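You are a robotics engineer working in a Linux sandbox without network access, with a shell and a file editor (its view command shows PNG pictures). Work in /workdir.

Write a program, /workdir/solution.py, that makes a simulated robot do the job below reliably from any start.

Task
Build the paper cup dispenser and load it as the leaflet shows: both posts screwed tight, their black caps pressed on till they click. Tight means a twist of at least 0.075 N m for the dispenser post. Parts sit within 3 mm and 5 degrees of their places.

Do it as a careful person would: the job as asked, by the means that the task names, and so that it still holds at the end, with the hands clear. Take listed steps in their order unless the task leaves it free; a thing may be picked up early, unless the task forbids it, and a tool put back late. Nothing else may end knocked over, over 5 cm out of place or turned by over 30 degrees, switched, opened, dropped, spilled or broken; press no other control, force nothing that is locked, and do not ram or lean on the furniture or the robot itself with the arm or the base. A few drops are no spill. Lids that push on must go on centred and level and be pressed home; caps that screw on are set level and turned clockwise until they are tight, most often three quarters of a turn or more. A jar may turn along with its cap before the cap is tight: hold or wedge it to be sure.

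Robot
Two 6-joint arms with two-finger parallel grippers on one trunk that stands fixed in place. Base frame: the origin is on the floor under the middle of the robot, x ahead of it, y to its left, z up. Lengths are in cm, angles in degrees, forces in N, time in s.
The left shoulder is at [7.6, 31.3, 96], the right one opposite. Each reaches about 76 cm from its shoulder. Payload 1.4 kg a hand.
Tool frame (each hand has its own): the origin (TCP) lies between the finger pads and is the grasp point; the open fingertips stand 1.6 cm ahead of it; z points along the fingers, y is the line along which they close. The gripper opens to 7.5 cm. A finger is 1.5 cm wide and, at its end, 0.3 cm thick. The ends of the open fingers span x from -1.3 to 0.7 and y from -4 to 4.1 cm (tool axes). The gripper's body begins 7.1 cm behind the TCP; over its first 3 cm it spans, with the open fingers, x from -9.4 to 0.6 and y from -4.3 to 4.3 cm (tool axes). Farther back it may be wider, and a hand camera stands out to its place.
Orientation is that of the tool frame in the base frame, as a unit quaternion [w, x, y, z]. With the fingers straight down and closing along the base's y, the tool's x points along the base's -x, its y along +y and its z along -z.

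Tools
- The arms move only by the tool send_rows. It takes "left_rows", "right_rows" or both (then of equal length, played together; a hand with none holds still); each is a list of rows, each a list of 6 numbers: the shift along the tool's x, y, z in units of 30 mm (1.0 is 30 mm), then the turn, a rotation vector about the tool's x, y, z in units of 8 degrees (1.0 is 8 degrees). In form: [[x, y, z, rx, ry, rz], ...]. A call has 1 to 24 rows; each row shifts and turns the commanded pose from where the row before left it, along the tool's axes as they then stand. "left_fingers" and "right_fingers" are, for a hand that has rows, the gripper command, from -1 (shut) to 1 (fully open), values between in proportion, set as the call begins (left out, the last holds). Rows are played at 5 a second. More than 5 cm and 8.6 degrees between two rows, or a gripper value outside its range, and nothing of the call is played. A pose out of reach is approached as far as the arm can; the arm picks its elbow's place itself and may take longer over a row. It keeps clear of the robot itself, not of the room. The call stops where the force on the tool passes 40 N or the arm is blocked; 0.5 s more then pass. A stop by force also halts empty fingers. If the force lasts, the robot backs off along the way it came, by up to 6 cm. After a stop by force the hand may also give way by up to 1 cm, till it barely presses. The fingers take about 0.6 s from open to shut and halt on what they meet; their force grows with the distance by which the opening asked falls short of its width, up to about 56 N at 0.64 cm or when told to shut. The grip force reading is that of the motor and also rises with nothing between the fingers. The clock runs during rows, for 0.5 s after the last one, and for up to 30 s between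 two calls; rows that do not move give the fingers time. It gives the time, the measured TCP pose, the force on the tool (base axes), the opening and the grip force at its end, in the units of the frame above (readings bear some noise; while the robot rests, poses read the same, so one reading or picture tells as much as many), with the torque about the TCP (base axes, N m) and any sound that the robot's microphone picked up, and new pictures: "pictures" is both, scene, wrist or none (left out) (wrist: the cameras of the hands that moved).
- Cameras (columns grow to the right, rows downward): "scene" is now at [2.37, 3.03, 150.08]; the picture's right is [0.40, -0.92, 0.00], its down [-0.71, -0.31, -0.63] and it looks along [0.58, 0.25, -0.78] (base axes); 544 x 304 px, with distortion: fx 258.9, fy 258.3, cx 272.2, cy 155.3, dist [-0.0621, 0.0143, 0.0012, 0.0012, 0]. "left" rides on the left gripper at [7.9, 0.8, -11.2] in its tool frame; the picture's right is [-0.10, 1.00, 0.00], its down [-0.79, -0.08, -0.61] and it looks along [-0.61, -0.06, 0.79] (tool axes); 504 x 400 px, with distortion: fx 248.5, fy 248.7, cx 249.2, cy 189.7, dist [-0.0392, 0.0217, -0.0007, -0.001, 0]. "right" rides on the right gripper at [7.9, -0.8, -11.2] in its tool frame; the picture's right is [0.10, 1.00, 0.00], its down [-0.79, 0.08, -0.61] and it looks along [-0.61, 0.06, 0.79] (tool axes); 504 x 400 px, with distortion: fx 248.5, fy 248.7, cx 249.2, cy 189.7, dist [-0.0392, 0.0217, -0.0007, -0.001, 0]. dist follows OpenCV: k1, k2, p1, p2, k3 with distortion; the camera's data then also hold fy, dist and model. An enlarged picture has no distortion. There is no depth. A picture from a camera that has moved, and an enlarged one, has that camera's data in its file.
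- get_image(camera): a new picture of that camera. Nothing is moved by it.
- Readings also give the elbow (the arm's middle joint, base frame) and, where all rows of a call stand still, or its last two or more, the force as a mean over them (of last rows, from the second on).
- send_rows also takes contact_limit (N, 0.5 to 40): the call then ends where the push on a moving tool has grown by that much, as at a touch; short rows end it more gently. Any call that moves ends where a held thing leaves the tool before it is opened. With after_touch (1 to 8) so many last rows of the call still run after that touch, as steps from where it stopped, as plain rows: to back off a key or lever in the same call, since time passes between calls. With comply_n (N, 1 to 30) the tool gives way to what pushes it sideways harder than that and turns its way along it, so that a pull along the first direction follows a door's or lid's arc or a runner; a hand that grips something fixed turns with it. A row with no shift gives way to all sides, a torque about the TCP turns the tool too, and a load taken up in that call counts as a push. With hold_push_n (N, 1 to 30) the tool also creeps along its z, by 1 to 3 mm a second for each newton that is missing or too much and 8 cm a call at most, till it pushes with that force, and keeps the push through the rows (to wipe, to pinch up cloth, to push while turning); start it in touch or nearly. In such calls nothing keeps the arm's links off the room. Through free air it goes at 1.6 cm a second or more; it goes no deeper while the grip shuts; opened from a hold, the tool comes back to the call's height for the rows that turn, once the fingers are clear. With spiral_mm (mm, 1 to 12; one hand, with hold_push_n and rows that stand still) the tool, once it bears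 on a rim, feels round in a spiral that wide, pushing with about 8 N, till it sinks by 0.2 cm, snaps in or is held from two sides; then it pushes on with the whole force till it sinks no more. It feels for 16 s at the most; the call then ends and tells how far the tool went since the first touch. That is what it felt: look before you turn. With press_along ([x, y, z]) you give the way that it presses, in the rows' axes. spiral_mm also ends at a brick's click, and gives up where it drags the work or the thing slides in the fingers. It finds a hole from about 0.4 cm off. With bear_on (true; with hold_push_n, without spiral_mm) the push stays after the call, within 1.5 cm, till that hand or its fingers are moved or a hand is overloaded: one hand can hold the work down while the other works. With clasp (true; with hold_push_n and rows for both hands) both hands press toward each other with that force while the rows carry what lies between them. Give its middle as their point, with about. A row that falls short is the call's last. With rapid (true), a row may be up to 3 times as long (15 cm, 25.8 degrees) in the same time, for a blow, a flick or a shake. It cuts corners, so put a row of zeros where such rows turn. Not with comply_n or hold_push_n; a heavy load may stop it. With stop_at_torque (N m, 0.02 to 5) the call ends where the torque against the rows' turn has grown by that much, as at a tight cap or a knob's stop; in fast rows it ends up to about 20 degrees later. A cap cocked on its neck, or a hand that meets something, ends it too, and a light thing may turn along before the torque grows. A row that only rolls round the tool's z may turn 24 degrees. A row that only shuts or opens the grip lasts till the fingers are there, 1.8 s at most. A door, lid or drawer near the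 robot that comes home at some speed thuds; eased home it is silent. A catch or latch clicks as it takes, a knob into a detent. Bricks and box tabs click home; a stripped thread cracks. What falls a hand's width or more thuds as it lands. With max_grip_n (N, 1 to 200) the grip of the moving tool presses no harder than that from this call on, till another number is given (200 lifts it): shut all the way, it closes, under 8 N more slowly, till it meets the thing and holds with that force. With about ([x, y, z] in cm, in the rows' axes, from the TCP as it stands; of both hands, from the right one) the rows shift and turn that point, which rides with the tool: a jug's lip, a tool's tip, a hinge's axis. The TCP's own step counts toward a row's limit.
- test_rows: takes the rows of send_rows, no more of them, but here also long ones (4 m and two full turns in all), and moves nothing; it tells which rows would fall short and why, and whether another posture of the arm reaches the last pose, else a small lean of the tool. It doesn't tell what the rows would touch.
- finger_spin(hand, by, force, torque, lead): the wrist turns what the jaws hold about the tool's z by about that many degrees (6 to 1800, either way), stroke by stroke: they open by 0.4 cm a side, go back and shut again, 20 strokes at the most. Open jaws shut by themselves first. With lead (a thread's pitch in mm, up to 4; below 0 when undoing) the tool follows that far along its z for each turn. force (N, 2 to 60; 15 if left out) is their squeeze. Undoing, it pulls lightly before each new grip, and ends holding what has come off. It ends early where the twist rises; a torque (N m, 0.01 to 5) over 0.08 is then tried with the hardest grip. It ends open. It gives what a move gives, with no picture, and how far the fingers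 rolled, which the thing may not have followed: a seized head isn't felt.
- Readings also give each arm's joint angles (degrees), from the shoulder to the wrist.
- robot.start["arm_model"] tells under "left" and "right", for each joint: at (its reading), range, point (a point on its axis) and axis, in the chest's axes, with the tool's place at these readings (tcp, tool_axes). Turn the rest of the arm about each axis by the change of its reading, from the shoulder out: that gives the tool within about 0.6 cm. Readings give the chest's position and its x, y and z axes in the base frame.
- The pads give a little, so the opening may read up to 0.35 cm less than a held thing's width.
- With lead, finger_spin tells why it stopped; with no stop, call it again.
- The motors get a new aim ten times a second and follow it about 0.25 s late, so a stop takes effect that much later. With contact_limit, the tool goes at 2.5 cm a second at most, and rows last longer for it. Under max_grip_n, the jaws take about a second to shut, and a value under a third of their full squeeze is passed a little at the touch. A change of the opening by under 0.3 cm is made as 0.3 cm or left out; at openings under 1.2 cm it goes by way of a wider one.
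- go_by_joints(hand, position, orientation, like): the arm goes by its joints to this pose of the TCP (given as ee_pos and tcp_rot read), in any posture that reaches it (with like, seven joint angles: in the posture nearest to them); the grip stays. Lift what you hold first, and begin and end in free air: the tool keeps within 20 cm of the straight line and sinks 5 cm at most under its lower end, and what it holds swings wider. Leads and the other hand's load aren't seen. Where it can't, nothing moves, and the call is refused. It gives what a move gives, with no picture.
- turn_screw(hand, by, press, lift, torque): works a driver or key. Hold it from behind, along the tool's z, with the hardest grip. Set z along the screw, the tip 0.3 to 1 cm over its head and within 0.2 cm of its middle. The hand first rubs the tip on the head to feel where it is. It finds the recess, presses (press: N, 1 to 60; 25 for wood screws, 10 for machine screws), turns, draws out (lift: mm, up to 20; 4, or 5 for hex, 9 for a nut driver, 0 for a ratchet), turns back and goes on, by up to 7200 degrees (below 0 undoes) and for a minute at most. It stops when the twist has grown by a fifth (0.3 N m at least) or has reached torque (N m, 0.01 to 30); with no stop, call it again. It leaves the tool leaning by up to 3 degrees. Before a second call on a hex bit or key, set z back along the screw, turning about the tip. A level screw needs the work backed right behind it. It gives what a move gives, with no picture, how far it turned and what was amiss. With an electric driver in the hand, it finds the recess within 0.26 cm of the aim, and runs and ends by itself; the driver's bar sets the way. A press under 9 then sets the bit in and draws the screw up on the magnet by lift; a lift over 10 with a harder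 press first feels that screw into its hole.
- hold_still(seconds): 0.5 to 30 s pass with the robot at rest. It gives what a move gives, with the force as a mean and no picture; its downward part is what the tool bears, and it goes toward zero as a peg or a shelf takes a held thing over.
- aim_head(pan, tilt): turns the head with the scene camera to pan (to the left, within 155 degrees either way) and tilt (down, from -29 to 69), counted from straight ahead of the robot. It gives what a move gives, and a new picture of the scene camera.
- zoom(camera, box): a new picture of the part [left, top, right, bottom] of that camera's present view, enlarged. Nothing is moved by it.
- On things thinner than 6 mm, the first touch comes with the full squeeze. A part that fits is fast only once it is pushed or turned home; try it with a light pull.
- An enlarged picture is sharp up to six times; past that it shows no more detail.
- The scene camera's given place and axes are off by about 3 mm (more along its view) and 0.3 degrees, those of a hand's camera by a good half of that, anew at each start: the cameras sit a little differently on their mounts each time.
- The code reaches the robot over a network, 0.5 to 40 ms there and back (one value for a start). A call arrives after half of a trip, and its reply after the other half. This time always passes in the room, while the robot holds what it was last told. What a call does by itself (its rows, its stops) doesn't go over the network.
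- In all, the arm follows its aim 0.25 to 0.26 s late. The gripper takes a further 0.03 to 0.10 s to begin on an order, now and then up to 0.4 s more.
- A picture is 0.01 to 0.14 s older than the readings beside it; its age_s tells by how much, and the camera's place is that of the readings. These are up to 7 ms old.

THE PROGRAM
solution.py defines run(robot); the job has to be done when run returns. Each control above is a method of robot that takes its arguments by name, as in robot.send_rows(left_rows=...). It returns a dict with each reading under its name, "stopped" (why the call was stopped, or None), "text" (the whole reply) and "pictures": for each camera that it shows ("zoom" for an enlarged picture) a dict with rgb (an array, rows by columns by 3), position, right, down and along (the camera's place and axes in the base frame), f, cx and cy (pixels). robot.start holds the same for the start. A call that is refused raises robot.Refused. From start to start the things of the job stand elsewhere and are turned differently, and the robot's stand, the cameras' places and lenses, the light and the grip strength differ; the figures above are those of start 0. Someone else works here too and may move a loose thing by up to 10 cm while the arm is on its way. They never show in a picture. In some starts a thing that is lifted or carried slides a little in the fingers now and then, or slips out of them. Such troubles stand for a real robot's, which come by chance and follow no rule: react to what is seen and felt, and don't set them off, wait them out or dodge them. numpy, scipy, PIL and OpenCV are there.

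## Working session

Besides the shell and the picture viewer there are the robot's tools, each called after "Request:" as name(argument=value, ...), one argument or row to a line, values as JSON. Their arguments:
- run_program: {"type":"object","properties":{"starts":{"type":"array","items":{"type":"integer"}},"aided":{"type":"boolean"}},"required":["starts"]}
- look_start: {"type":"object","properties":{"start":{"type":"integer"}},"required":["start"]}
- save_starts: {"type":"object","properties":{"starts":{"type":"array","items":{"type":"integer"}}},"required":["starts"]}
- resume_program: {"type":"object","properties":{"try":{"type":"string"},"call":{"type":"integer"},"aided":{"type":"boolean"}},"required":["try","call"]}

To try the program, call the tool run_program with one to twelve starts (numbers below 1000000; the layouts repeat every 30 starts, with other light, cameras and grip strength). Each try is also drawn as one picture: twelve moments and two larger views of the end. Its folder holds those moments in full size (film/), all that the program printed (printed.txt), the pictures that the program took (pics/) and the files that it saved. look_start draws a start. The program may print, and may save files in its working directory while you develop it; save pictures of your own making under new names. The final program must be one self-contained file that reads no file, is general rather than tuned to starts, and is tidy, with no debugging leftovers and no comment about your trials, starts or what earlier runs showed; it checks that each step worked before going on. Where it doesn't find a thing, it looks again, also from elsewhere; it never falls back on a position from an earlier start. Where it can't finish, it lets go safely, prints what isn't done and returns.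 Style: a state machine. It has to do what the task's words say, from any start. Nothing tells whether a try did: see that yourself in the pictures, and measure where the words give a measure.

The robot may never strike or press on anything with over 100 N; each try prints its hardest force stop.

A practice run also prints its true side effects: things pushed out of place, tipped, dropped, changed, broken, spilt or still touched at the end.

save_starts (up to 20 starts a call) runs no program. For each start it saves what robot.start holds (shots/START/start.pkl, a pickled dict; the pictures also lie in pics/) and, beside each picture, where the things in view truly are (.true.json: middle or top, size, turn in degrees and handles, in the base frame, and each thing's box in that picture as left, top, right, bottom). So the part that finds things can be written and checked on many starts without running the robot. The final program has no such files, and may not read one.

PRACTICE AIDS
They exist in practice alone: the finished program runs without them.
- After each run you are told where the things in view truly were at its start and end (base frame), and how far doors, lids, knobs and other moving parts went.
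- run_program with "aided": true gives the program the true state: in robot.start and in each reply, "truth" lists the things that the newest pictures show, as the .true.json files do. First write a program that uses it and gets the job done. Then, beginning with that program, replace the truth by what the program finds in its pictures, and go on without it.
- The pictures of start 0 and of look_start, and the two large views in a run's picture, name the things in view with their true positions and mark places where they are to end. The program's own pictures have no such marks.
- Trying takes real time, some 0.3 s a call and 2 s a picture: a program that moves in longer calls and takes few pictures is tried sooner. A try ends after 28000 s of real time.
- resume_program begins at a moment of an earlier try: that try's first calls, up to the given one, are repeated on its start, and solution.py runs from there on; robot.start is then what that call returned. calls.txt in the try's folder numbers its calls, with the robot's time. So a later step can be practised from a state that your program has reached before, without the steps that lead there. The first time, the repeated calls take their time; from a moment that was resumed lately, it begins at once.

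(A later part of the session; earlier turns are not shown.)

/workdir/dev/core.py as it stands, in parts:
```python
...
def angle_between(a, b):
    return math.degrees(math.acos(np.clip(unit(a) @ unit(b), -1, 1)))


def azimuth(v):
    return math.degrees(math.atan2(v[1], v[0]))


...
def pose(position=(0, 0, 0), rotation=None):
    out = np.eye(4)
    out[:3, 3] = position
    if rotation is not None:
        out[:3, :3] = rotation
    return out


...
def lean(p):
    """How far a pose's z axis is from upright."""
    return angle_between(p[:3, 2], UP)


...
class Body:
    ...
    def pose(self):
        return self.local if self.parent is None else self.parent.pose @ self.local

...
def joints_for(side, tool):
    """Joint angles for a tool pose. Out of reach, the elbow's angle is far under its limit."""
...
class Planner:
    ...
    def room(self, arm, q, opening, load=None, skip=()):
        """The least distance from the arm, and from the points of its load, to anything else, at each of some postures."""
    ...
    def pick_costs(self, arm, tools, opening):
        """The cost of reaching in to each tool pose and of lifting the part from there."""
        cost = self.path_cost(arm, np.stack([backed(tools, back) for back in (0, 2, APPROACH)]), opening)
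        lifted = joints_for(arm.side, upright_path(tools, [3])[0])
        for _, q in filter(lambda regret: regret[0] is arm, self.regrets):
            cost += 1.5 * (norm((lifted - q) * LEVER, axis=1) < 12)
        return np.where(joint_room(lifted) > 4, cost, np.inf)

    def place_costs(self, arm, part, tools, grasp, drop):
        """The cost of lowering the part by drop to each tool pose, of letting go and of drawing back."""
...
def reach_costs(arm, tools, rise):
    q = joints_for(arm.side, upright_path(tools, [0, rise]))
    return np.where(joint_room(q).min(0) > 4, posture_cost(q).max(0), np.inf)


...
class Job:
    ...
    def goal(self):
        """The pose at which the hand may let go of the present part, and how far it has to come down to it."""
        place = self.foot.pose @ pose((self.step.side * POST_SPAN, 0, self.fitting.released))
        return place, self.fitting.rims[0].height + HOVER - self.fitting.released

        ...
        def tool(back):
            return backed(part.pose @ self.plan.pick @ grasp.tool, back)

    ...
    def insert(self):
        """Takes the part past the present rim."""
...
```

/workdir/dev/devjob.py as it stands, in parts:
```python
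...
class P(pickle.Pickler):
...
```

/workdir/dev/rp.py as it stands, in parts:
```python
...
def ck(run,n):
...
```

```bash
cd /workdir; cat src/50_planner.py; cat src/25_parts.py
```

```text
# ---------------------------------------------------------------- planning

Transfer = collections.namedtuple('Transfer', 'cost part arm grasp pick place direct', defaults=(True,))
APPROACH = 4.5  # the straight way of the fingers to a part and from it
DETOUR = 1.5  # the cost of setting a part down on the way
TRUNK = [Body('trunk', pose(), [box((0, 17), (-20, 20), (0, 97))])]  # with the margin that the robot keeps from it
TRUNK += [Body('shoulder', pose(base), [Lathe([(0, -20), (11, -20), (11, 2), (0, 2)])]) for base in ARM_BASE.values()]


def backed(tool, distance=APPROACH):
    return tool @ pose((0, 0, -distance))


def upright_path(tool, heights):
    """Poses straight above some tool poses, stacked along a new first axis."""
    out = np.repeat(tool[None], len(heights), 0)
    out[..., 2, 3] += np.reshape(heights, (-1,) + (1,) * (tool.ndim - 2))
    return out


def posture_cost(q):
    """Grows toward the joints' limits and a stretched elbow, and a little with a twisted wrist."""
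    limits = (np.maximum(14 - joint_room(q), 0) / 9) ** 2 + (np.maximum(50 - q[..., 2], 0) / 18) ** 2
    return limits + (q[..., 4] / 70) ** 2 + (q[..., 5] / 130) ** 2


def crowding_cost(room):
    return np.where(room < 0.1, np.inf, 1.5 * np.maximum(1 - room / 0.8, 0) ** 2)


class Planner:
    """Finds grasps and ways that keep the arms clear of everything known."""

    def __init__(self, arms, bench):
        self.arms, self.bench, self.imagined = arms, bench, []
        self.random, self.unrest = np.random.default_rng(0), 0.0
        self.regrets = []  # the arms and postures of picks that have failed

    def whim(self, count=None):
        """Random costs, which grow with the unrest, so that a plan that has failed isn't made over and over."""
        return self.unrest * self.random.uniform(0, 1, count)

    @contextlib.contextmanager
    def imagining(self, bodies):
        """Plans as if some more bodies were there."""
        self.imagined = bodies
        try:
            yield
        finally:
            self.imagined = []

    def room(self, arm, q, opening, load=None, skip=()):
        """The least distance from the arm, and from the points of its load, to anything else, at each of some postures."""
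        if len(q) > 400:
            return np.concatenate([self.room(arm, q[k:k + 400], opening, load, skip) for k in range(0, len(q), 400)])
        balls = arm.balls(q, opening, load).reshape(-1, 4)
        points, radii = np.ascontiguousarray(balls[:, :3].T), balls[:, 3]
        least = np.minimum(points[2] - TABLE - radii, 3.0)
        bodies = [t for t in self.bench.things if t not in skip and t.parent is not arm.hand]
        for body in bodies + TRUNK + self.imagined + [other.space for other in self.arms.values() if other is not arm]:
            corners = body.corners()
            near = np.flatnonzero(points[2] - radii < corners[:, 2].max() + 3)
            for axis in (1, 0):
                span = corners[:, axis]
                near = near[np.abs(points[axis, near] - span.mean()) - radii[near] < np.ptp(span) / 2 + 3]
            if len(near):
                least[near] = np.minimum(least[near], body.distance(balls[near, :3]) - radii[near])
        return least.reshape(len(q), -1).min(1)

    def path_cost(self, arm, paths, opening, skip=()):
        """The cost of each of some short paths, given as tool poses stacked by step and then by path."""
        q = joints_for(arm.side, paths)
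        cost = np.where(joint_room(q).min(0) > 4, posture_cost(q).max(0), np.inf)
        room = np.full(len(cost), 3.0)
        for step in q:
            alive = np.flatnonzero(np.isfinite(cost) & (room >= 0.1))
            if len(alive):
                room[alive] = np.minimum(room[alive], self.room(arm, step[alive], opening, skip=skip))
        return cost + crowding_cost(room)

    def pick_costs(self, arm, tools, opening):
        """The cost of reaching in to each tool pose and of lifting the part from there."""
        cost = self.path_cost(arm, np.stack([backed(tools, back) for back in (0, 2, APPROACH)]), opening)
        lifted = joints_for(arm.side, upright_path(tools, [3])[0])
        for _, q in filter(lambda regret: regret[0] is arm, self.regrets):
            cost += 1.5 * (norm((lifted - q) * LEVER, axis=1) < 12)
        return np.where(joint_room(lifted) > 4, cost, np.inf)

    def place_costs(self, arm, part, tools, grasp, drop):
        """The cost of lowering the part by drop to each tool pose, of letting go and of drawing back."""
        down = upright_path(tools, np.linspace(0, drop, 2 + int(drop / 3)))
        cost = self.path_cost(arm, down, grasp.width, [part])
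        alive = np.isfinite(cost)
        if alive.any():
            away = np.stack([backed(tools[alive], back) for back in (0, 2, APPROACH)])
            cost[alive] = np.maximum(cost[alive], self.path_cost(arm, away, release_opening(grasp), [part]))
        return cost

    def can_pick(self, part):
        starts = np.array([part.pose @ side @ turned for side in part.kind.sides for turned in part.kind.turns])
        return any(self.pick_costs(arm, starts @ grasp.tool, grasp.opening).min() < 3
                   for grasp in sorted(part.kind.grasps, key=lambda grasp: grasp.cost) for arm in self.arms.values())

    def transfer(self, part, target, drop):
        """The best way to take a part and lower it by drop to a pose, or None."""
        kind, options, best = part.kind, [], None
        starts = np.array([part.pose @ side @ turned for side in kind.sides for turned in kind.turns])
        ends = target @ np.array(kind.turns)
        for arm, grasp in itertools.product(self.arms.values(), kind.grasps):
            floors = [reach_costs(arm, places @ grasp.tool, rise) for places, rise in ((starts, 3), (ends, drop))]
            grasp = grasp._replace(cost=grasp.cost + self.whim())
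            options.append((grasp.cost + floors[0].min() + floors[1].min(), arm, grasp, floors))
        for floor, arm, grasp, (to_pick, to_place) in sorted(options, key=lambda option: option[0]):
            if floor >= (best.cost if best else np.inf):
                break
            picks, places = starts[np.isfinite(to_pick)], ends[np.isfinite(to_place)]
            pick_costs = self.pick_costs(arm, picks @ grasp.tool, grasp.opening)
            if floor - to_pick.min() + pick_costs.min() >= (best.cost if best else np.inf):
                continue
            place_costs = self.place_costs(arm, part, places @ grasp.tool, grasp, drop)
            cost = grasp.cost + pick_costs.min() + place_costs.min()
            if cost < (best.cost if best else np.inf):
                best = Transfer(cost, part, arm, grasp, inverse(part.pose) @ picks[pick_costs.argmin()], places[place_costs.argmin()])
        return best

    def delivery(self, arm, width, target, drop):
        """The best way to lower the part that an arm holds by drop to a pose, or None."""
        part = arm.held
        grasp = Grasp(inverse(part.local), width, None, 0)
        places = target @ np.array(part.kind.turns)
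        costs = self.place_costs(arm, part, places @ grasp.tool, grasp, drop) + self.whim(len(places))
        return Transfer(costs.min(), part, arm, grasp, None, places[costs.argmin()]) if np.isfinite(costs.min()) else None

    def stopovers(self, part, tilt):
        """Poses at which a part can rest at some tilt, clear of all else, the handiest first."""
        kind, bench, rest = part.kind, self.bench, part.kind.rest(tilt)
        spots = area_grid((vec(bench.front + 5, -36), vec(62, 37)), 3)
        spots[:, 2] = floor_under(spots, bench.things)
        others = [thing for thing in bench.besides(part) if thing.kind is not BOARD and thing.parent in (None, bench.foot)]
        places = [pose(spot, turn_z(yaw)) @ rest for spot in spots for yaw in kind.yaws(rest, 0.7 * kind.size)]
        for place in sorted(places, key=lambda place: norm((place[:2, 3] - (40, 0)) * (1, 0.5)) + self.random.uniform(0, 20)):
            skin = apply(place, kind.skin)
            rim = np.vstack([skin + 1.2 * heading(angle) for angle in range(0, 360, 90)])
            level = np.ptp(floor_under(rim, bench.things)) == 0 and rim[:, 0].min() > bench.front + 1
            if level and all(thing.distance(skin).min() > 3 for thing in others) and norm(place[:2, 3] - part.position[:2]) > 1:
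                yield place

    def relay(self, part, target, drop, first_leg, built_by_then):
        """The best first leg of a way to a pose by way of the table, or None."""
        options, start, parent = [], part.pose, part.parent
        for tilt in {0, 90} & set(part.kind.tilts):
            found = []
            for place in itertools.islice(self.stopovers(part, tilt), 20 if tilt == 0 and part.kind.round else 80):
                first = first_leg(raised(place, 0.05), 2.5)
                if first:
                    part.put(place)
                    with self.imagining(built_by_then):
                        second = self.transfer(part, target, drop)
                    part.put(start, parent)
                    if second:
                        found.append(first._replace(cost=first.cost + second.cost + DETOUR + tilt / 90, direct=False))
                if len(found) == 4:
                    break
            options += found
        return cheapest(options)

    def strokes(self, arm, post, tool, length):
        """Tool poses 4 degrees apart, clockwise round a post; the index of the given one, and those of the best stroke's ends."""
        axis = pose(apply(tool, post.local[:3, 3]))
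        tools = np.array([axis @ pose(rotation=turn_z(angle)) @ inverse(axis) @ tool for angle in range(160, -161, -4)])
        q, given = np.array([arm.hand.joints(tool) for tool in tools]), len(tools) // 2
        free = (joint_room(q) > 5) & (self.room(arm, joints_for(arm.side, tools), 2.8, skip=[post]) > 0.7)
        free[given] = True
        stretches = ndimage.label(free)[0]
        within = np.flatnonzero(stretches == stretches[given])
        count = min(len(within), length // 4 + 1)
        first = within[np.convolve(posture_cost(q[within]), np.ones(count), 'valid').argmin()]
        return tools, given, first, first + count - 1

    def lookouts(self, arm, points, across=None):
        """Tool poses, best first, from which the arm's camera sees some points, if it can across a direction."""
        middle, tools, sights = points.mean(0), [], []
        gaze = unit(vec(-0.3, 0, 1))
        for bearing, tilt, distance in itertools.product(range(-120, 121, 12), (25, 40, 55), (22, 27, 33, 40)):
            axes = tool_pose((0, 0, 0), bearing, tilt)[:3, :3]
            tools.append(pose(middle - axes @ (gaze * distance + CAMERA_MOUNT[arm.side][:3, 3]), axes))
            parallel = 0 if across is None else (unit(across * (1, 1, 0)) @ heading(bearing)) ** 2
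            sights.append(2.5 * parallel + distance / 15 + (55 - tilt) / 50)
        q = joints_for(arm.side, np.array(tools))
        costs = np.where(joint_room(q) > 6, sights + 0.4 * posture_cost(q) + self.whim(len(q)), np.inf)
        order = np.argsort(costs)[:min(np.isfinite(costs).sum(), 100)]
        order = order[self.room(arm, q[order], FULL_OPENING) > 2] if len(order) else order
        screens = [b for other in self.arms.values() if other is not arm for b in [other.body] + other.fingers]
        for k in order:
            eye = apply(tools[k], CAMERA_MOUNT[arm.side][:3, 3])
            costs[k] += 3 * np.any([body.hides(points, eye, 0) for body in screens], 0).mean()
        return [tools[k] for k in sorted(order, key=costs.__getitem__)]

    def route(self, arm, goal, opening, load=None):
        """Postures that lead from the present one to the goal, each with the room that it has, or None."""
        ends = joints_for(arm.side, np.array([arm.pose, goal]))
        end_room, end_places = self.room(arm, ends, opening, load), forward(arm.side, ends)[:, :3, 3]
        for margin in (1.8, 0.9, 0.4):
            def needed(q):
                away = cdist(forward(arm.side, q)[:, :3, 3], end_places)
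                return np.minimum((end_room - 0.25 * np.abs(end_room) - 0.05 + 0.05 * margin * away).min(1), margin)

            nodes = via_postures(arm.side, ends, self.random)
            nodes = np.vstack([ends, nodes[self.room(arm, nodes, opening, load) > needed(nodes)]])
            lengths, edges = cdist(nodes * LEVER, nodes * LEVER) + 3, {}
            for _ in range(500):
                total, before = dijkstra(lengths, indices=0, return_predecessors=True)
                if not np.isfinite(total[1]):
                    break
                chain = [1]
                while chain[0]:
                    chain.insert(0, before[chain[0]])
                for a, b in zip(chain, chain[1:]):
                    if (a, b) not in edges:
                        q = np.linspace(nodes[a], nodes[b], int(lengths[a, b] / 1.2))[1:]
                        room = self.room(arm, q, opening, load)
                        if (room < needed(q)).any():
                            lengths[a, b] = lengths[b, a] = np.inf
                            break
                        edges[a, b] = np.c_[q, room]
                else:
                    steps = np.vstack([edges[edge] for edge in zip(chain, chain[1:])])
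                    return steps[:, :6], steps[:, 6]
        return None


def cheapest(plans):
    return min(filter(None, plans), key=lambda plan: plan.cost, default=None)


def release_opening(grasp):
    return min(grasp.width + 1.2, FULL_OPENING)


def reach_costs(arm, tools, rise):
    q = joints_for(arm.side, upright_path(tools, [0, rise]))
    return np.where(joint_room(q).min(0) > 4, posture_cost(q).max(0), np.inf)


def via_postures(side, ends, random):
    """Postures to pass through: ways out from both ends, and others high up between them."""
    tools = []
    for tool in forward(side, ends):
        inward = unit((ARM_BASE[side] - tool[:3, 3]) * (1, 1, 0))
        ways = [UP, -tool[:3, 2], unit(UP + inward)] + [turn_z(angle) @ inward for angle in (-50, -25, 0, 25, 50)]
        tools += [shifted(tool, way * length) for way in ways for length in (4, 8, 14, 21)]
    for share in np.linspace(0, 1, 40):
        q = ends[0] + share * (ends[1] - ends[0])
        place = ARM_BASE[side] * (1, 1, 0) + random.uniform(26, 46) * heading(q[0] + random.normal(0, 8)) + UP * random.uniform(90, 114)
        tools.append(pose(place, forward(side, q)[:3, :3]))
    q = joints_for(side, np.array(tools))
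    return q[joint_room(q) > 4]
# ---------------------------------------------------------------- the parts
# Each part has its origin in the middle of its underside as the leaflet has it, and z up.

TABLE = 73.0
POST_SPAN = 5.2
PAD, FINGERTIP = vec(0, 0, 0), vec(0.15, 0, 0.9)  # the points of the tool that take long and short things

Grasp = collections.namedtuple('Grasp', 'tool width opening cost')

# Heights of a part's origin over the foot's on its way down: where it meets each rim that may hold it up, where it
# is past all of them and can't fall off, the highest at which the hand may let go, and where it ends.
Fitting = collections.namedtuple('Fitting', 'rims caught released seat')
Rim = collections.namedtuple('Rim', 'height slack level', defaults=(0.04, 0))  # the level of the part that meets it

# Colours as logarithms of brightness, green over red and blue over green, against the table's: mean and spread.
GREEN = ((-0.5, 0.44, -0.28), (0.5, 0.1, 0.08))
CREAM = ((0.25, -0.017, -0.04), (0.35, 0.02, 0.018))
PAPER = ((0.2, -0.015, -0.015), (0.3, 0.03, 0.03))
WHITE = ((0.25, 0.01, 0.0), (0.2, 0.035, 0.03))
CHALK = ((-0.1, 0.05, 0.02), (0.35, 0.025, 0.035))
BLUE = ((-0.8, 0.42, 0.7), (0.5, 0.15, 0.25))
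GREY = ((-0.6, 0.08, 0.03), (0.35, 0.08, 0.07))
BLACK = ((-1.35, 0.05, 0.06), (0.5, 0.09, 0.08))
SHADED_BLACK = ((-2.3, 0.05, 0.04), (0.5, 0.12, 0.12))
STEEL = ((-0.4, 0.1, -0.04), (0.35, 0.12, 0.09))
GLASS = ((-0.2, 0.11, 0.0), (0.35, 0.04, 0.04))
GLASS_ON_GREEN = ((-0.4, 0.3, -0.13), (0.3, 0.07, 0.05))


def grasps(places, tilts, width, opening, point):
    """Grasps at some places on a part, each given as a position, a bearing and a cost."""
    return [Grasp(tool_pose(place, bearing, tilt) @ pose(-point), width, opening, cost + (tilt / 90) ** 2)
            for place, bearing, cost in places for tilt in tilts]


def round_grasps(costs, width, opening, point=PAD):
    return grasps([((0, 0, z), 0, cost) for z, cost in costs.items()], np.arange(-98, 99, 7), width, opening, point)


def wall_grasps(radius, z, angles, width, cost):
    """Pinches of a ring's wall, with one finger inside it."""
    places = [(radius * heading(angle) + z * UP, angle + side, cost) for angle in angles for side in (-90, 90)]
    return grasps(places, np.arange(-14, 57, 7), width, width + 1.8, FINGERTIP)


def plate_grasps(bore):
    """Grasps by an ear or by the ring: deep ones for a plate on its supports, shallow ones for one that lies flat."""
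    out = []
    for z, cost in ((0.4, 0), (1.08, 1)):
        out += grasps([((-5, 0, z), 0, cost), ((5.2, 0, z), 0, cost + 0.3)], np.arange(-28, 57, 7), 2.6, 4.6, FINGERTIP)
        out += wall_grasps((bore + 3.6) / 2, z, (70, 90, 110), 3.6 - bore, cost + 0.8)
    return out


def ring_plate(bore, hole):
    ear, ring = 1.3, 3.6
    neck = math.degrees(math.asin(ear / ring))
    half = np.vstack([circle(POST_SPAN, 0, ear, -90, 90, 17), circle(0, 0, ring, neck, 180 - neck, 33)])
    holes = [circle(0, 0, bore, count=72), circle(POST_SPAN, 0, hole), circle(-POST_SPAN, 0, hole)]
    return [Slab(np.vstack([half, -half]), holes, 0, 0.8)]


def stud(x):
    return Lathe([(0, 1.2), (0.3, 1.2), (0.3, 2.22), (0, 2.3)], at=(x, 0))


class Kind:
    """A kind of thing: its shape and colours, the tilts and heights at which it can rest, how it is held and how it is fitted."""

    def __init__(self, name, shape, colours, tilts=(0,), lifts=(0,), count=1, flips=False, holds=(), grip=0, fitting=None):
        self.name, self.shape, self.colours, self.tilts, self.count = name, shape, colours, tilts, count
        self.grasps, self.grip, self.fitting = holds, grip, fitting
        self.round = isinstance(shape[0], Lathe)
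        self.height = max(solid.high[2] for solid in shape)
        self.size = norm(shape[0].high - shape[0].low)
        self.step = np.clip(self.size / 30, 0.25, 1.2)  # of the grid on which it is sought
        self.turns = [pose(rotation=turn_z(angle)) for angle in range(0, 360, 10 if self.round else 180)]
        self.sides = [pose()] + ([self.flip] if flips else [])
        self.skin, self.core = skin_and_core(shape)
        self.rests = [raised(self.rest(tilt), lift) for tilt in tilts for lift in lifts]

    @property
    def flip(self):
        return pose((0, 0, self.height), turn_x(180))

    def rest(self, tilt):
        """The pose at which it rests, at some tilt, with its middle over the origin."""
        tilted = pose(rotation=turn_x(tilt)) @ pose((0, 0, -self.height / 2))
        return raised(tilted, -min(apply(tilted, solid.corners)[:, 2].min() for solid in self.shape))

    def yaws(self, rest, step):
        """Turns about the upright that make a rest look different, so far apart that its ends move by a step."""
        level = abs(rest[2, 2]) > 0.99
        span = 180 if level or (abs(rest[2, 2]) < 0.01 and len(self.sides) > 1) else 360
        return [0] if level and self.round else np.linspace(0, span, int(math.radians(span) * self.size / step), endpoint=False)


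LEAFLET = Kind('leaflet', [Slab(rounded_rectangle(42, 30.4, 0.1), [], 0, 0.3)], [PAPER], tilts=(60,))
BOARD = Kind('board', [Slab(rounded_rectangle(22, 27, 0.2), [], 0, 0.8)], [GREEN], count=2)
FOOT = Kind('foot', [Slab(rounded_rectangle(15.2, 9.6, 2), [], 0, 1.2), stud(POST_SPAN), stud(-POST_SPAN)], [CREAM])
POST = Kind('post', [Lathe([(0, 0), (0.9, 0), (0.9, 7.2), (0.6, 7.2), (0.6, 16.4), (0.4, 16.4), (0.4, 18.6), (0, 18.6)])],
            [STEEL, GLASS_ON_GREEN, GREEN], tilts=(0, 90), count=2,
            holds=round_grasps({8.6: 0.1, 10.4: 0, 12.2: 0, 13.7: 0.2, 15.2: 0.4}, 1.2, 3.6), grip=35,
            fitting=Fitting([Rim(2.3)], 1.9, 1.6, 1.2))
BLUE_PLATE = Kind('blue plate', ring_plate(2.65, 0.65), [BLUE], lifts=(0, 0.8), flips=True,
                  holds=plate_grasps(2.65), grip=60, fitting=Fitting([Rim(19.8, 0.08), Rim(17.6)], 17.0, 13.0, 8.4))
COLLAR = Kind('collar', [Lathe([(2.3, 0), (2.55, 0), (2.55, 0.8), (3.05, 0.8), (3.05, 2.2), (2.8, 2.2), (2.8, 1.2), (2.3, 1.2)])],
              [GREY], tilts=(0, 180),
              holds=round_grasps({1.9: 0}, 6.1, 7.5, FINGERTIP) + wall_grasps(2.9, 2.28, [90], 0.3, 0.5), grip=20,
              fitting=Fitting([Rim(9.2)], 8.8, 8.4, 8.4))
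TUBE = Kind('tube', [Lathe([(2.58, 0), (2.75, 0), (2.75, 10), (2.58, 10)], clear=True)],
            [GLASS, GLASS_ON_GREEN], tilts=(0, 74, 90), flips=True,
            holds=round_grasps({5.5: 0.2, 7.0: 0, 8.2: 0, 9.0: 0.3}, 5.5, 7.5), grip=20, fitting=Fitting([Rim(10.6)], 10.1, 9.6, 9.6))
WHITE_PLATE = Kind('white plate', ring_plate(2.82, 0.45), [WHITE], lifts=(0, 0.8), flips=True,
                   holds=plate_grasps(2.82), grip=60, fitting=Fitting([Rim(19.8)], 18.6, 17.6, 17.6))
CAP = Kind('cap', [Lathe([(0.42, 0), (0.85, 0), (0.85, 1.64), (0.5, 2), (0, 2), (0, 1.4), (0.42, 1.4)], edges=(0, 1, 2, 3))],
           [BLACK, SHADED_BLACK], tilts=(0, 90, 180), count=2,
           holds=round_grasps({1.35: 0}, 1.7, 3.7, FINGERTIP) + round_grasps({1.0: 0.5}, 1.7, 3.7, FINGERTIP + 0.3 * UP), grip=60,
           fitting=Fitting([Rim(19.8)], 19.2, 18.55, 18.4))
CUPS = Kind('cups', [Lathe([(0, 0), (1.65, 0), (2.25, 4.3), (2.42, 4.3), (2.42, 11.2), (2.2, 11.2), (1.6, 7), (0, 7)], edges=(1, 3, 4, 5))],
            [CHALK], tilts=(0, 72, 90, 180),
            holds=round_grasps({7.0: 0.6, 8.6: 0.3, 10.0: 0}, 4.84, 7.2), grip=12, fitting=Fitting([Rim(19.6, 0.2), Rim(15.3, 0.06, 4.3)], 14.6, 14.0, 5.4))
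LID = Kind('lid', [Lathe([(0, 0), (2.48, 0), (2.48, 0.7), (2.75, 0.7), (2.75, 1), (0.68, 1.3), (0.68, 1.8), (0.85, 1.8), (0.85, 2.8), (0, 2.8)],
                         edges=(1, 3, 4, 7, 8))],
           [BLUE], tilts=(0, 136, 180),
           holds=round_grasps({2.4: 0}, 1.7, 3.7, FINGERTIP), grip=60, fitting=Fitting([Rim(19.6)], 19.3, 19.05, 18.9))
KINDS = [LEAFLET, BOARD, FOOT, BLUE_PLATE, LID, WHITE_PLATE, CUPS, COLLAR, CAP, TUBE, POST]  # the plainest to see first


class Part(Body):
    """A thing of some kind. Its parent is None on the table, else the hand or the foot that carries it."""

    def __init__(self, kind, local):
        super().__init__(kind.name, local, kind.shape)
        self.kind, self.located, self.score = kind, False, 0

    @property
    def middle(self):
        return apply(self.pose, (0, 0, self.kind.height / 2))
```

```bash
cd /workdir; cat src/60_bench.py; cat dev/rp.py; cat dev/devjob.py; cat dev/posts.py; ls runs/026_start179 | grep -v shot | tail -30
```

```text
# ---------------------------------------------------------------- keeping track of the things

CAMERAS = ('scene', 'left', 'right')
OVERVIEW = np.array([(x, y, z) for x, z, half in ((22, 73, 54), (80, 73, 56), (66, 93, 50)) for y in (-half, 0, half)], float)
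SEEN = 0.26  # the support that a thing's edges have at least if it is there


class Setback(Exception):
    """Something didn't work out, and things have to be found anew."""


class Bench:
    """Knows where the things are, and keeps that knowledge up to date by looking."""

    def __init__(self, link):
        self.link, self.belief = link, link.belief
        self.parts = [Part(kind, pose(rotation=turn_z(90))) for kind in KINDS for _ in range(kind.count)]
        self.foot, self.front = self.of(FOOT)[0], None

    def of(self, kind):
        return [part for part in self.parts if part.kind is kind]

    @property
    def things(self):
        """The things whose places are known."""
        return [part for part in self.parts if part.located and (part.parent is not self.foot or self.foot.located)]

    @property
    def missing(self):
        return [part for part in self.parts if not part.located and part.kind not in (LEAFLET, BOARD)]

    def besides(self, part):
        return [thing for thing in self.things if not thing.rides_on(part)]

    def place(self, part, where, parent, root):
        """Takes a part to be at a pose, with a spread given as the square root of a covariance."""
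        part.put(where, parent)
        part.located, part.score = True, 0
        self.belief.reset(part, root @ root.T)

    def pictures(self, *views):
        return [self.link.picture(*view) for view in views]

    def panorama(self, camera):
        return self.link.panorama(camera, OVERVIEW, 3 if camera == 'scene' else 2)

    def correct(self, pictures, expected=()):
        """Corrects all poses by some pictures, unless a thing that they should show isn't there."""
        fit = self.belief.fit(pictures, self.things)
        for part in expected:
            support, count = fit.match(part)
            if count > 15 and support < 0.8 * SEEN:
                fit.undo()
                part.located = False
                raise Setback('the %s is not where it was' % part.name)
        self.belief.accept(fit)
        return fit

    def best_of(self, pictures, part, starts, spread):
        """Fits a part from several poses, of which the first is the likeliest, and leaves it at the best."""
        results = []
        for start in starts:
            part.put(start, part.parent)
            support, count = Fit(pictures, [part], [part], spread(part), self.things).match()
            results.append((support * count / (count + 5) * (0.87 if results else 1), part.local))
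        score, part.local = max(results, key=lambda result: result[0])
        return score

    # ------------------------------------------------------------ things on the table

    def survey(self):
        """Looks with all cameras for the things whose places aren't known."""
        wholes, panoramas = self.pictures(*[(camera,) for camera in CAMERAS]), [self.panorama(camera) for camera in CAMERAS]
        self.complete(wholes[:1], [LEAFLET])
        search = self.complete(panoramas[:1], [BOARD, FOOT])
        if self.things:
            self.front = self.front or search.scans[0].front_edge(min(thing.corners()[:, 0].min() for thing in self.things) - 1)
            for pictures in (wholes[:1], wholes[1:2], wholes[2:], panoramas):
                self.correct(pictures)
            self.complete(panoramas, KINDS[2:])

    def complete(self, pictures, kinds):
        known = self.things
        search = Search(pictures, known, self.front or BENCH[0][0])
        for part in self.parts:
            if part.kind in kinds and not part.located:
                sighting = search.find(part.kind)
                if sighting.score > (SURE if part.kind in (LEAFLET, BOARD) else DOUBTFUL):
                    twins = [sighting.part.pose @ turned for turned in part.kind.turns]
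                    part.put(min(twins, key=lambda twin: gap(twin, part.pose)[1]) if part is self.foot else twins[0])
                    self.place(part, part.pose, None, rest_spread(part, 0.6))
                    known[:] = self.things
                    self.belief.accept(self.belief.fit(pictures, [part], known))
        return search

    def check(self):
        """Forgets the places of the things that the scene camera no longer sees there."""
        search = Search([self.panorama('scene')], self.things)
        built = [thing for thing in self.things if thing.rides_on(self.foot)]
        for part in self.things:
            if part is self.foot and len(built) > 1:
                fit = self.belief.fit(search.pictures, built, self.things)
                fit.undo()
                part.score = fit.match()[0]
                part.located = part.score > 0.7 * SEEN
            elif part.parent is None and part.kind is not LEAFLET:
                search.known[:] = self.besides(part)
                search.prepare(part.kind)
                twin = Part(part.kind, part.pose)
                score = search.judge(twin)
                hidden = search.scans[0].colour(part)[1] < 0.5
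                if not hidden and (score < 0.5 * part.score or score < 0.1 or norm(twin.middle - part.middle) > 0.8):
                    part.located = False
                part.score = score * (not hidden)

    def examine(self, part):
        """Makes sure, in enlarged pictures, that a part is there and which way round it lies."""
        kind, starts = part.kind, [part.pose]
        pictures = self.pictures(*[(camera, part.corners()) for camera in CAMERAS])
        if kind.round and len(kind.sides) == 1:
            starts.append(part.pose @ kind.flip)
        if kind is CAP:
            turned = [pose(rotation=turn_z(yaw)) @ rest for rest in kind.rests for yaw in kind.yaws(rest, 1.2)]
            starts += [shifted(start, part.middle - apply(start, (0, 0, kind.height / 2))) for start in turned]
        part.located = self.best_of(pictures, part, starts, rest_spread) > SEEN
        if part.located:
            self.place(part, part.pose, None, rest_spread(part))
            self.correct(pictures)

    # ------------------------------------------------------------ things in the hand and on the foot

    def expect_slip(self, part, size=1.0):
        root = size * slip_spread(part)
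        self.belief.loosen(part, root @ root.T)

    def find_in_hand(self, arm, *cameras):
        """Finds how the part sits in the fingers, even after a slide, and tells whether it could."""
        part, tool = arm.held, arm.pose @ pose(FINGERTIP / 2)
        pictures = self.pictures(*[(camera, part.corners()) for camera in (arm.side, *cameras)])
        steps = [np.zeros(6)] + [sign * step for sign in (-1, 1) for step in np.diag((0.8, 0, 0.8, 0, 12, 0))[[0, 2, 4]]]
        starts = [tool @ twist(step) @ inverse(tool) @ part.pose for step in steps + [2.2 * step for step in steps[1:]]]
        if not part.kind.round:
            pivot = pose(tool[:3, 3], part.pose[:3, :3])
            starts += [pivot @ pose(rotation=turn_z(yaw)) @ inverse(pivot) @ part.pose for yaw in (-24, -12, 12, 24)]
        before = part.local
        found = self.best_of(pictures, part, starts, lambda held: 2 * slip_spread(held)) > 0.7 * SEEN
        if not found:
            part.local = before
        self.place(part, part.pose, arm.hand, slip_spread(part))
        self.correct(pictures)
        return found

    def find_on_foot(self, part, place, cameras):
        """Looks for a part at its place on the foot and on the way down there, and tells whether it is there."""
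        fitting = part.kind.fitting
        heights = [0] + [0.4 * step for step in range(1, 3)] + list(np.arange(1.4, fitting.rims[0].height - fitting.seat + 0.8, 0.8))
        starts = [self.foot.pose @ raised(place, height) for height in heights]
        part.put(starts[0], self.foot)
        part.located = False
        pictures = self.pictures(*[(camera, part.corners((-1, heights[-1] + part.kind.height))) for camera in cameras])
        self.correct(pictures)
        part.located = self.best_of(pictures, part, starts, seat_spread) > 0.8 * SEEN
        if part.located:
            self.place(part, part.pose, self.foot, seat_spread(part))
            self.correct(pictures)
        return part.located


def slip_spread(part):
    tool = part.parent.pose
    return spread_of(part, tool[:3, :3], apply(tool, FINGERTIP / 2), (0.15, 0.07, 0.15, 1.5, 2.2, 1.5))


def seat_spread(part):
    return spread_of(part, np.eye(3), part.position, (0.1, 0.1, 0.2, 2.5, 2.5, 1))
"""offline replay of a logged run from a checkpoint"""
from devjob import *
import __main__,devjob
class Replay:
    class Refused(Exception): pass
    def __init__(s,run,n):
        s.dir=glob.glob('/workdir/runs/%s*'%run)[0]; s.L=pickle.load(open(s.dir+'/log.pkl','rb'))['log']; s.n=n; s.truth=None
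        fs=sorted(glob.glob(s.dir+'/pics/*_zoom.png'),key=lambda f:int(f.split('/')[-1].split('_')[0])); ns=[k+1 for k,e in enumerate(s.L) if e['name']=='zoom']; assert len(fs)==len(ns),(len(fs),len(ns)); s.files=dict(zip(ns,fs))
    def reply(s,n):
        e=s.L[n-1]; r=dict(e['reply']); s.truth=r.get('truth') or s.truth
        r['pictures']={c:{**p,'rgb':cv2.imread(s.files[n])[...,::-1].copy()} for c,p in r['pictures'].items()}
        return r
    def __getattr__(s,name):
        def f(**k):
            s.n+=1; e=s.L[s.n-1]; assert e['name']==name and e['args'].get('camera')==k.get('camera'),(s.n,e['name'],name); return s.reply(s.n)
        return f
def cks(run,state): return [int(f.split('/ck_')[1][:4]) for f in sorted(glob.glob('/workdir/runs/%s*/ck_*_%s.pkl'%(run,state)))]
_L={}
class OldTransfer:
    def __new__(c,*a): return Transfer(*a) if len(a)==7 else Transfer(a[0],None,*a[1:])
class U(pickle.Unpickler):
    def find_class(s,m,n): return OldTransfer if n=='Transfer' else super().find_class(m,n)
def ck(run,n):
    j=U(open(sorted(glob.glob('/workdir/runs/%s*/ck_%04d_*.pkl'%(run,n)))[0],'rb')).load()
    if run not in _L: _L.clear(); _L[run]=Replay(run,n)
    j.link.robot=_L[run]; j.link.robot.n=n
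    for t in j.bench.parts: t.shape=t.kind.shape
    for a in j.arms.values():
        if not hasattr(a,'space'): a.space=a.space_at(a.pose); a.fell_short=False
    if not hasattr(j.planner,'random'): j.planner.random,j.planner.unrest=np.random.default_rng(0),0
    if not hasattr(j.planner,'regrets'): j.planner.regrets=[]
    JOB[0]=j; return j
def true_axis(part):
    R=JOB[0].link.robot; ts=[t for t in R.truth if [v for a,v in KEY.items() if a in t['name']][-1:]==[part.kind]]
    if not ts: return None
    t=min(ts,key=lambda t:norm(t['centre']-part.middle)); return np.array(t['centre']),t['tilt']
import sys; sys.path.insert(0,'/workdir/dev')
from lab import *
import lab,traceback
JOB=[None]; OUT=[None]
def now(): j=JOB[0]; return j.base+len(j.link.robot.log)
def say(*a,loud=False):
    j=JOB[0]; line=' '.join(map(str,('[%d %.0fs]'%(now(),j.link.robot.last.get('time_s',0)),*a)))
    OUT[0].write(line+'\n'); OUT[0].flush()
    if loud: print(line[:200],flush=True)
def truth(part):
    R=JOB[0].link.robot
    if not R.truth: return ''
    ts=[t for t in R.truth if [v for a,v in KEY.items() if a in t['name']][-1:]==[part.kind]]
    if not ts: return 'unseen'
    mid=part.middle if part.kind is not FOOT else part.position
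    t=min(ts,key=lambda t:norm(t['centre']-mid)); return 'true-est %s tilt %s z0 %.1f'%(t['centre']-mid,t['tilt'],t['foot_top_z'][0]-TABLE)
def where(j):
    p=j.part
    if p is None or p.parent is None: return []
    return ['off',j.offset(),'lean %.1f yaw %.1f'%(lean(p.pose),0 if p.kind.round else wrap(azimuth((inverse(j.foot.pose)@p.pose)[:3,0]),180))]
def shoot(pictures,things,tag=''):
    j=JOB[0]
    for k,p in enumerate(pictures): cv2.imwrite('shot%04d_%d_%s%s.jpg'%(now(),k,j.state,tag),draw(p,things)[...,::-1],[1,90])
    j.link.robot.log[-1]['fit']=[(p.camera.pose.copy(),[(t.name,t.pose.copy()) for t in things],{s:(a.pose.copy(),a.opening) for s,a in j.arms.items()}) for p in pictures]
def wrap_(cls,name):
    def deco(g):
        f=getattr(cls,name); setattr(cls,name,lambda *a,**k:g(f,*a,**k))
    return deco
def install():
    @wrap_(Bench,'correct')
    def _(f,b,pictures,expected=()):
        j=JOB[0]; p=j.part if j.part and j.part.located else b.foot; before=p.pose.copy(); foot=b.foot.pose.copy()
        try: fit=f(b,pictures,expected)
        except Setback: shoot(pictures,b.things,'_bad'); raise
        say('  look',[q.camera.name[0]+'%.0f'%(q.f/255) for q in pictures],'all %.2f'%fit.match()[0],p.name,'%.2f/%d'%fit.match(p),'moved',p.position-before[:3,3],'%.1f'%gap(before,p.pose)[1],*where(j),truth(p),*(['FOOT',b.foot.position-foot[:3,3]] if gap(foot,b.foot.pose)[0]>0.05 else []))
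        shoot(pictures,b.things); return fit
    @wrap_(Bench,'best_of')
    def _(f,b,pictures,part,starts,spread):
        r=f(b,pictures,part,starts,spread); say('  best_of',part.name,'%.2f'%r,'from first %.2f %.1f'%gap(starts[0],part.pose),truth(part))
        if r<SEEN: shoot(pictures,b.besides(part)+[part],'_low')
        return r
    @wrap_(Search,'find')
    def _(f,s,kind):
        r=f(s,kind); say('  find',kind.name,'%.2f'%r.score,*([r.part.middle,'lean %.0f'%lean(r.part.pose),truth(r.part)] if r.part else [])); return r
    @wrap_(Bench,'check')
    def _(f,b):
        ts=b.things; r=f(b); say('  check',*['%s %.2f%s'%(t.name,t.score,'' if t.located else ' LOST') for t in ts if t.parent is None and t.kind is not LEAFLET],loud=any(not t.located for t in ts)); return r
    for n in('settle','feed','wiggle','press'):
        @wrap_(Arm,n)
        def _(f,arm,*a,n=n,**k):
            r=f(arm,*a,**k); say('  ',n,r if not isinstance(r,dict) else a[1],*where(JOB[0]),'miss %s'%arm.miss(a[0],a[1] if len(a)>1 else (0,0,0)) if n in('settle','feed') else '','lag',arm.aim-arm.q-arm.bias); return r
    @wrap_(Arm,'command')
    def _(f,arm,*a,**k):
        r=f(arm,*a,**k); x=[l for l in extra(r) if 'stops so far' not in l]
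        if x: say('   !',x,loud='torque' not in str(x) and 'snap' not in str(x))
        return r
class P(pickle.Pickler):
    def reducer_override(s,o):
        if isinstance(o,Kind): return getkind,(o.name,)
        if isinstance(o,Step): return getstep,(STEPS.index(o),)
        if isinstance(o,Rim): return getrim,[(k.name,i) for k in KINDS if k.fitting for i,r in enumerate(k.fitting.rims) if r is o][0]
        if isinstance(o,(Lathe,Slab)) and id(o) in SOLIDS: return getsolid,SOLIDS[id(o)]
        return NotImplemented
SOLIDS={id(s):(k.name,i) for k in KINDS for i,s in enumerate(k.shape)}
def getkind(n): return [k for k in KINDS if k.name==n][0]
def getsolid(n,i): return getkind(n).shape[i]
def getstep(i): return STEPS[i]
def getrim(n,i): return getkind(n).fitting.rims[i]
def drive(robot,resume=None,until=None,hook=None):
    R=Rec(robot); OUT[0]=open('trace.txt','w')
    if resume:
        job=pickle.load(open(sorted(glob.glob('/workdir/runs/%s*/ck_%04d_*.pkl'%resume))[0],'rb')); job.link.robot=R; job.base=resume[1]; state=getattr(job,job.state)
        for t in job.bench.parts: t.shape=t.kind.shape
    else: job=Job(R); job.base=0; state=job.start
    JOB[0]=job; install()
    try:
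        if hook: state=hook(job) or state
        while state:
            job.state=state.__name__; n=now(); job.link.robot=None
            if job.state not in('choose','look_ahead') and not glob.glob('ck_%04d_*'%n): P(open('ck_%04d_%s.pkl'%(n,job.state),'wb')).dump(job)
            job.link.robot=R
            if until and until(job): break
            g=job.plan and job.plan.grasp
            say(job.state.upper(),*([job.part.name,job.arm.side,'w %.1f'%g.width,'at',g.tool[:3,3],'tilt %.0f cost %.1f'%(angle_between(g.tool[:3,2],-UP)*np.sign(g.tool[0,2]),job.plan.cost),'' if job.plan.direct else 'RELAY'] if job.state in('pick','carry') else ['opening',job.arm.opening] if job.state=='lift' else ['turned %.0f'%job.turned] if job.state=='release' else []))
            try: state=state()
            except (Setback,robot.Refused) as e: say('SETBACK in',job.state,job.step.kind.name,e); print('[%d] %s:'%(now(),job.state),end=' '); state=job.after(e)
        say('END fitted',len(job.fitted),loud=True)
    except Exception: traceback.print_exc(file=sys.stdout)
    finally: R.save()
import pickle,glob,sys,numpy as np
for d in sorted(sum([glob.glob('/workdir/runs/%s*'%a) for a in sys.argv[1:]],[])):
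    L=pickle.load(open(d+'/log.pkl','rb'))['log']; cur=None; rows={}
    for i,e in enumerate(L):
        a=e['args']; r=e['reply']
        if 'stop_at_torque' in a and r.get('truth'):
            side='left' if 'left_rows' in a else 'right'; p=np.array(r[side+'_ee_pos'])
            def yaw(r):
                ts=[x for x in r['truth'] if 'dispenser post' in x['name']]; f=[x for x in r['truth'] if 'foot' in x['name']]
                t=min(ts,key=lambda x:np.hypot(*(x['centre'][:2]-p[:2]))); return t['yaw']-f[0]['yaw'],t['centre'][1]>f[0]['centre'][1]
            try: y0,k=yaw(L[i-1]['reply']); y1,_=yaw(r)
            except Exception: continue
            rows.setdefault(k,[]).append((y0,y1,bool(r['stopped']),r[side+'_torque'][2],len(a[side+'_rows'])))
    for k,R in rows.items():
        tot=0; out=[]; last=R[0][0]
        for y0,y1,st,T,n in R:
            tot+=(last-y1+20)%360-20; last=y1
            if tot>1290 or st: out.append('%d%s(%.2f)'%(tot,'S' if st else '',T))
        print(d.split('_')[-1],'L' if k else 'R',' '.join(out))
ck_0632_slide.pkl
ck_0634_press.pkl
ck_0636_release.pkl
ck_0638_inspect.pkl
ck_0641_review.pkl
ck_0653_pick.pkl
ck_0661_lift.pkl
ck_0663_set_down.pkl
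ck_0673_review.pkl
ck_0684_pick.pkl
ck_0694_lift.pkl
ck_0696_redirect.pkl
ck_0707_align.pkl
ck_0724_insert.pkl
ck_0737_slide.pkl
ck_0739_press.pkl
ck_0741_release.pkl
ck_0743_inspect.pkl
ck_0746_review.pkl
ck_0758_recover.pkl
ck_0767_recover.pkl
ck_0776_recover.pkl
ck_0785_recover.pkl
film
film.png
log.pkl
pics
printed.txt
solution.py
trace.txt
```

```bash
cd /workdir; python dev/posts.py 026; grep -n "cups" runs/026_start179/trace.txt | cut -c1-250 | tail -22
```

```text
start133 L 1352(0.11) 1428S(-0.03) 1434S(-0.03) 1441S(-0.07)
start133 R 1361(0.10) 1432S(-0.02) 1437(0.21) 1440(0.16) 1440(0.18) 1440(0.21) 1440(0.22) 1440(0.16) 1440S(-0.07) 1440S(-0.02)
start138 L 353S(-0.06) 780S(-0.02) 1087S(-0.04) 1327(0.08) 1430S(-0.11) 1440S(-0.06) 1438S(-0.13) 1440S(-0.13)
start138 R 1376(0.03) 1435S(-0.09) 1440S(-0.01) 1439S(-0.05)
start173 L 1359(0.06) 1437(0.12) 1440(0.13) 1440(0.11) 1440S(-0.04) 1440(0.13) 1440S(-0.04) 1440(0.09) 1440(0.09) 1440(0.10) 1440(0.18) 1440(0.15) 1440S(-0.08) 1440(0.07) 1440(0.15) 1440S(-0.01) 1440S(-0.01) 1440S(-0.01) 1440(0.18) 1440(0.13) 1440(0.13) 1440(0.14) 1440(0.15) 1440(0.15) 1440(0.15) 1440S(-0.02) 1439S(-0.08) 1440(0.18) 1440S(-0.03) 1440S(0.01)
start173 R 1368(0.09) 1435(0.08) 1439S(-0.05) 1439S(-0.04)
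start179 L 1332(0.04) 1434(0.08) 1441S(0.01) 1440S(-0.04)
start179 R 1319(0.11) 1386(0.08) 1435(0.10) 1441(0.09) 1441S(-0.09) 1441(0.18) 1441S(-0.05) 1441(0.11) 1441(0.12) 1441S(-0.06) 1441S(-0.02)
28:[40 60s]   check board 0.71 board 0.68 foot 0.62 blue plate 0.64 lid 0.63 white plate 0.64 cups 0.39 collar 0.55 cap 0.34 cap 0.40 tube 0.28 post 0.36 post 0.45
56:[76 91s]   check board 0.71 board 0.69 foot 0.62 blue plate 0.64 lid 0.64 white plate 0.66 cups 0.39 collar 0.55 cap 0.34 cap 0.40 tube 0.29 post 0.45
98:[151 280s]   check board 0.70 board 0.67 foot 0.67 blue plate 0.65 lid 0.65 white plate 0.64 cups 0.38 collar 0.58 cap 0.36 cap 0.41 tube 0.29 post 0.44
172:[278 566s]   check board 0.67 board 0.66 foot 0.66 blue plate 0.65 lid 0.63 white plate 0.64 cups 0.39 collar 0.55 cap 0.36 cap 0.39 tube 0.29
221:[381 655s]   check board 0.66 board 0.68 foot 0.66 lid 0.65 white plate 0.64 cups 0.39 collar 0.55 cap 0.36 cap 0.41 tube 0.29
262:[442 709s]   check board 0.66 board 0.71 foot 0.59 lid 0.64 white plate 0.65 cups 0.39 cap 0.38 cap 0.41 tube 0.29
301:[502 764s]   check board 0.63 board 0.72 foot 0.55 lid 0.64 white plate 0.64 cups 0.37 cap 0.36 cap 0.40
340:[575 834s]   check board 0.63 board 0.74 foot 0.58 lid 0.63 cups 0.37 cap 0.37 cap 0.41
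387:[650 899s]   check board 0.63 board 0.76 foot 0.58 lid 0.63 cups 0.37 cap 0.30
406:[681 936s]   check board 0.64 board 0.76 foot 0.57 lid 0.64 cups 0.37 cap 0.47
453:[755 1018s]   check board 0.64 board 0.76 foot 0.58 lid 0.64 cups 0.38
456:[758 1018s]   best_of cups 0.57 from first 0.17 0.3 true-est [ 0.58 -0.    0.27] tilt 70 z0 -1.4
458:[758 1018s] SETBACK in choose cups no way to take the cups to its place
461:[764 1018s]   check board 0.65 board 0.77 foot 0.58 lid 0.63 cups 0.39
464:[767 1018s]   best_of cups 0.57 from first 0.09 0.9 true-est [ 0.51 -0.03  0.17] tilt 70 z0 -1.4
466:[767 1018s] SETBACK in choose cups no way to take the cups to its place
469:[773 1018s]   check board 0.64 board 0.76 foot 0.58 lid 0.63 cups 0.38
472:[776 1018s]   best_of cups 0.58 from first 0.11 0.2 true-est [ 0.53 -0.02  0.18] tilt 70 z0 -1.4
474:[776 1018s] SETBACK in choose cups no way to take the cups to its place
477:[782 1018s]   check board 0.65 board 0.76 foot 0.58 lid 0.62 cups 0.38
480:[785 1018s]   best_of cups 0.58 from first 0.12 0.4 true-est [ 0.54 -0.01  0.19] tilt 70 z0 -1.4
482:[785 1018s] SETBACK in choose cups no way to take the cups to its place
```

View /workdir/runs/026_start179/film.png

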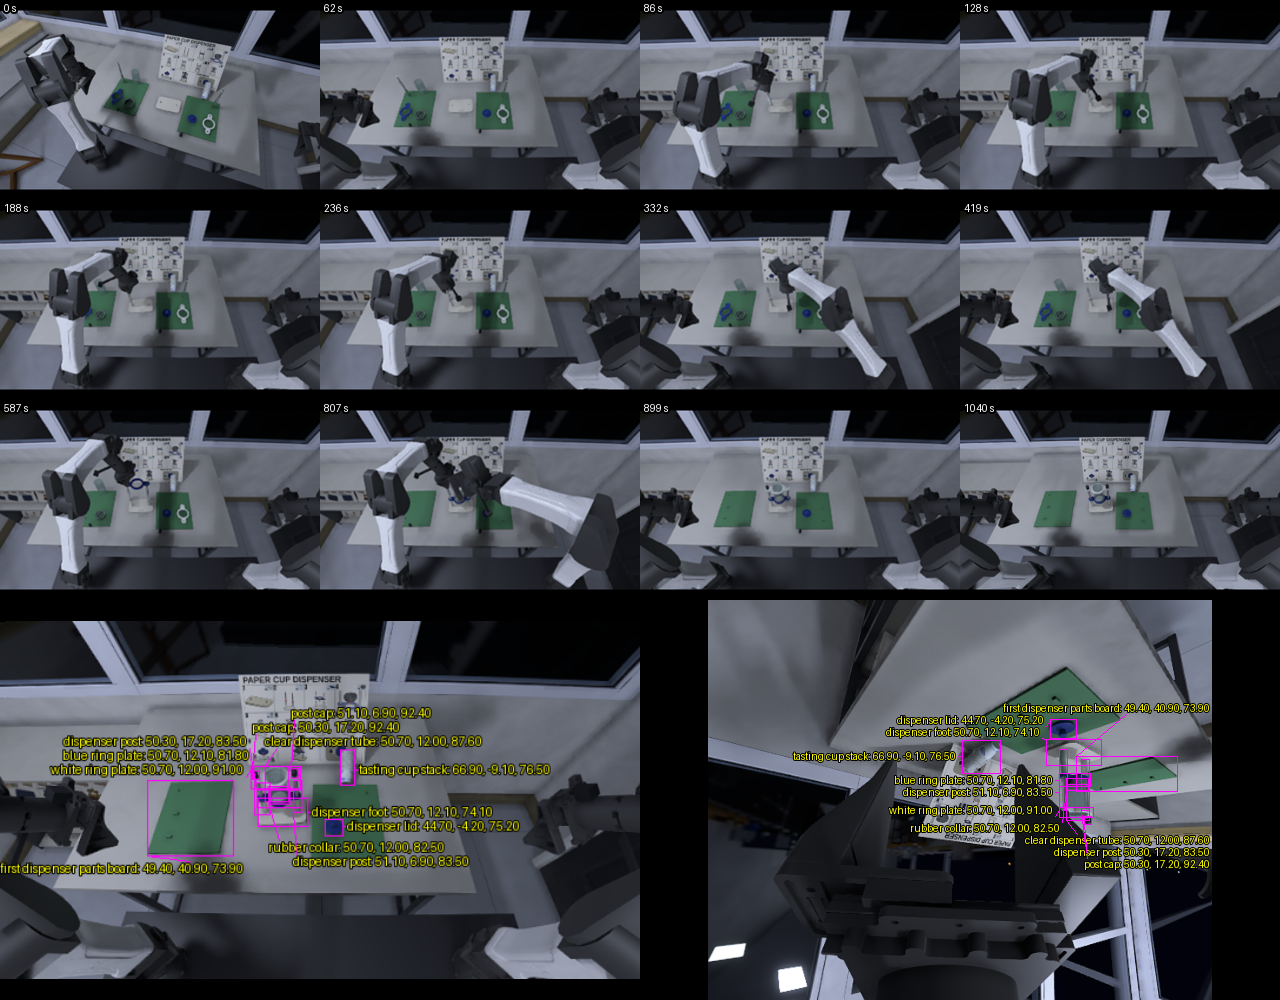

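```bash
cd /workdir; cat > t.py <<'E'
import sys; sys.path.insert(0,'dev')
from rp import *
j=ck('026_start179',758)
c=j.bench.of(CUPS)[0]
print(c.middle,c.pose[:3,2],lean(c.pose))
for t in j.bench.things:
    if t.parent is None: print(t.name,t.middle,lean(t.pose),azimuth(t.pose[:3,0]))
for s,a in j.arms.items(): print(s,a.pose[:3,3])
j.step=j.due
kind=CUPS; P=j.planner
starts = np.array([c.pose @ side @ turned for side in kind.sides for turned in kind.turns])
target,drop=j.goal(); ends=target@np.array(kind.turns)
arm=j.arms['right']
for g in kind.grasps:
    f=[reach_costs(arm, places @ g.tool, rise) for places, rise in ((starts, 3), (ends, drop))]
    if np.isfinite(f[0].min()):
        pc=P.pick_costs(arm,starts@g.tool,g.opening); pl=P.place_costs(arm,c,ends@g.tool,g,drop)
        k=f[0].argmin(); q=joints_for('right',(starts@g.tool)[k][None])
        print('z%.1f t%4.0f'%(g.tool[2,3],angle_between(g.tool[:3,2],-UP)*np.sign(g.tool[0,2])),'reach %.1f %.1f'%(f[0].min(),f[1].min()),'pick %.1f place %.1f'%(pc.min(),pl.min()),q.round(),P.room(arm,q,g.opening).round(2))
E
OMP_NUM_THREADS=1 python t.py; ls runs/026_start179/shot0758*
```

```text
[66.34 -9.05 76.3 ] [ 0.94 -0.06  0.33] 70.85184630242458
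leaflet [78.71  5.21 86.36] 59.16675355379009 -89.2383708535018
board [47.8  -8.44 73.36] 0.5363854322087119 89.84407598916901
board [49.08 41.09 73.37] 0.5122338793412229 91.47300973204118
foot [50.26 12.21 74.09] 0.3846241641167554 94.03163776675025
lid [44.23 -4.1  75.2 ] 0.5590364663190673 0.0023288634681738036
cups [66.34 -9.05 76.3 ] 70.85184630242458 85.63504992553335
left [ 27.94  45.04 100.84]
right [ 27.95 -45.08 101.46]
z7.0 t -98 reach 1.9 inf pick inf place inf [[  6. 101.  43. -58.  72. 106.]] [-9.3]
runs/026_start179/shot0758_0_choose.jpg
runs/026_start179/shot0758_1_choose.jpg
runs/026_start179/shot0758_2_choose.jpg
```

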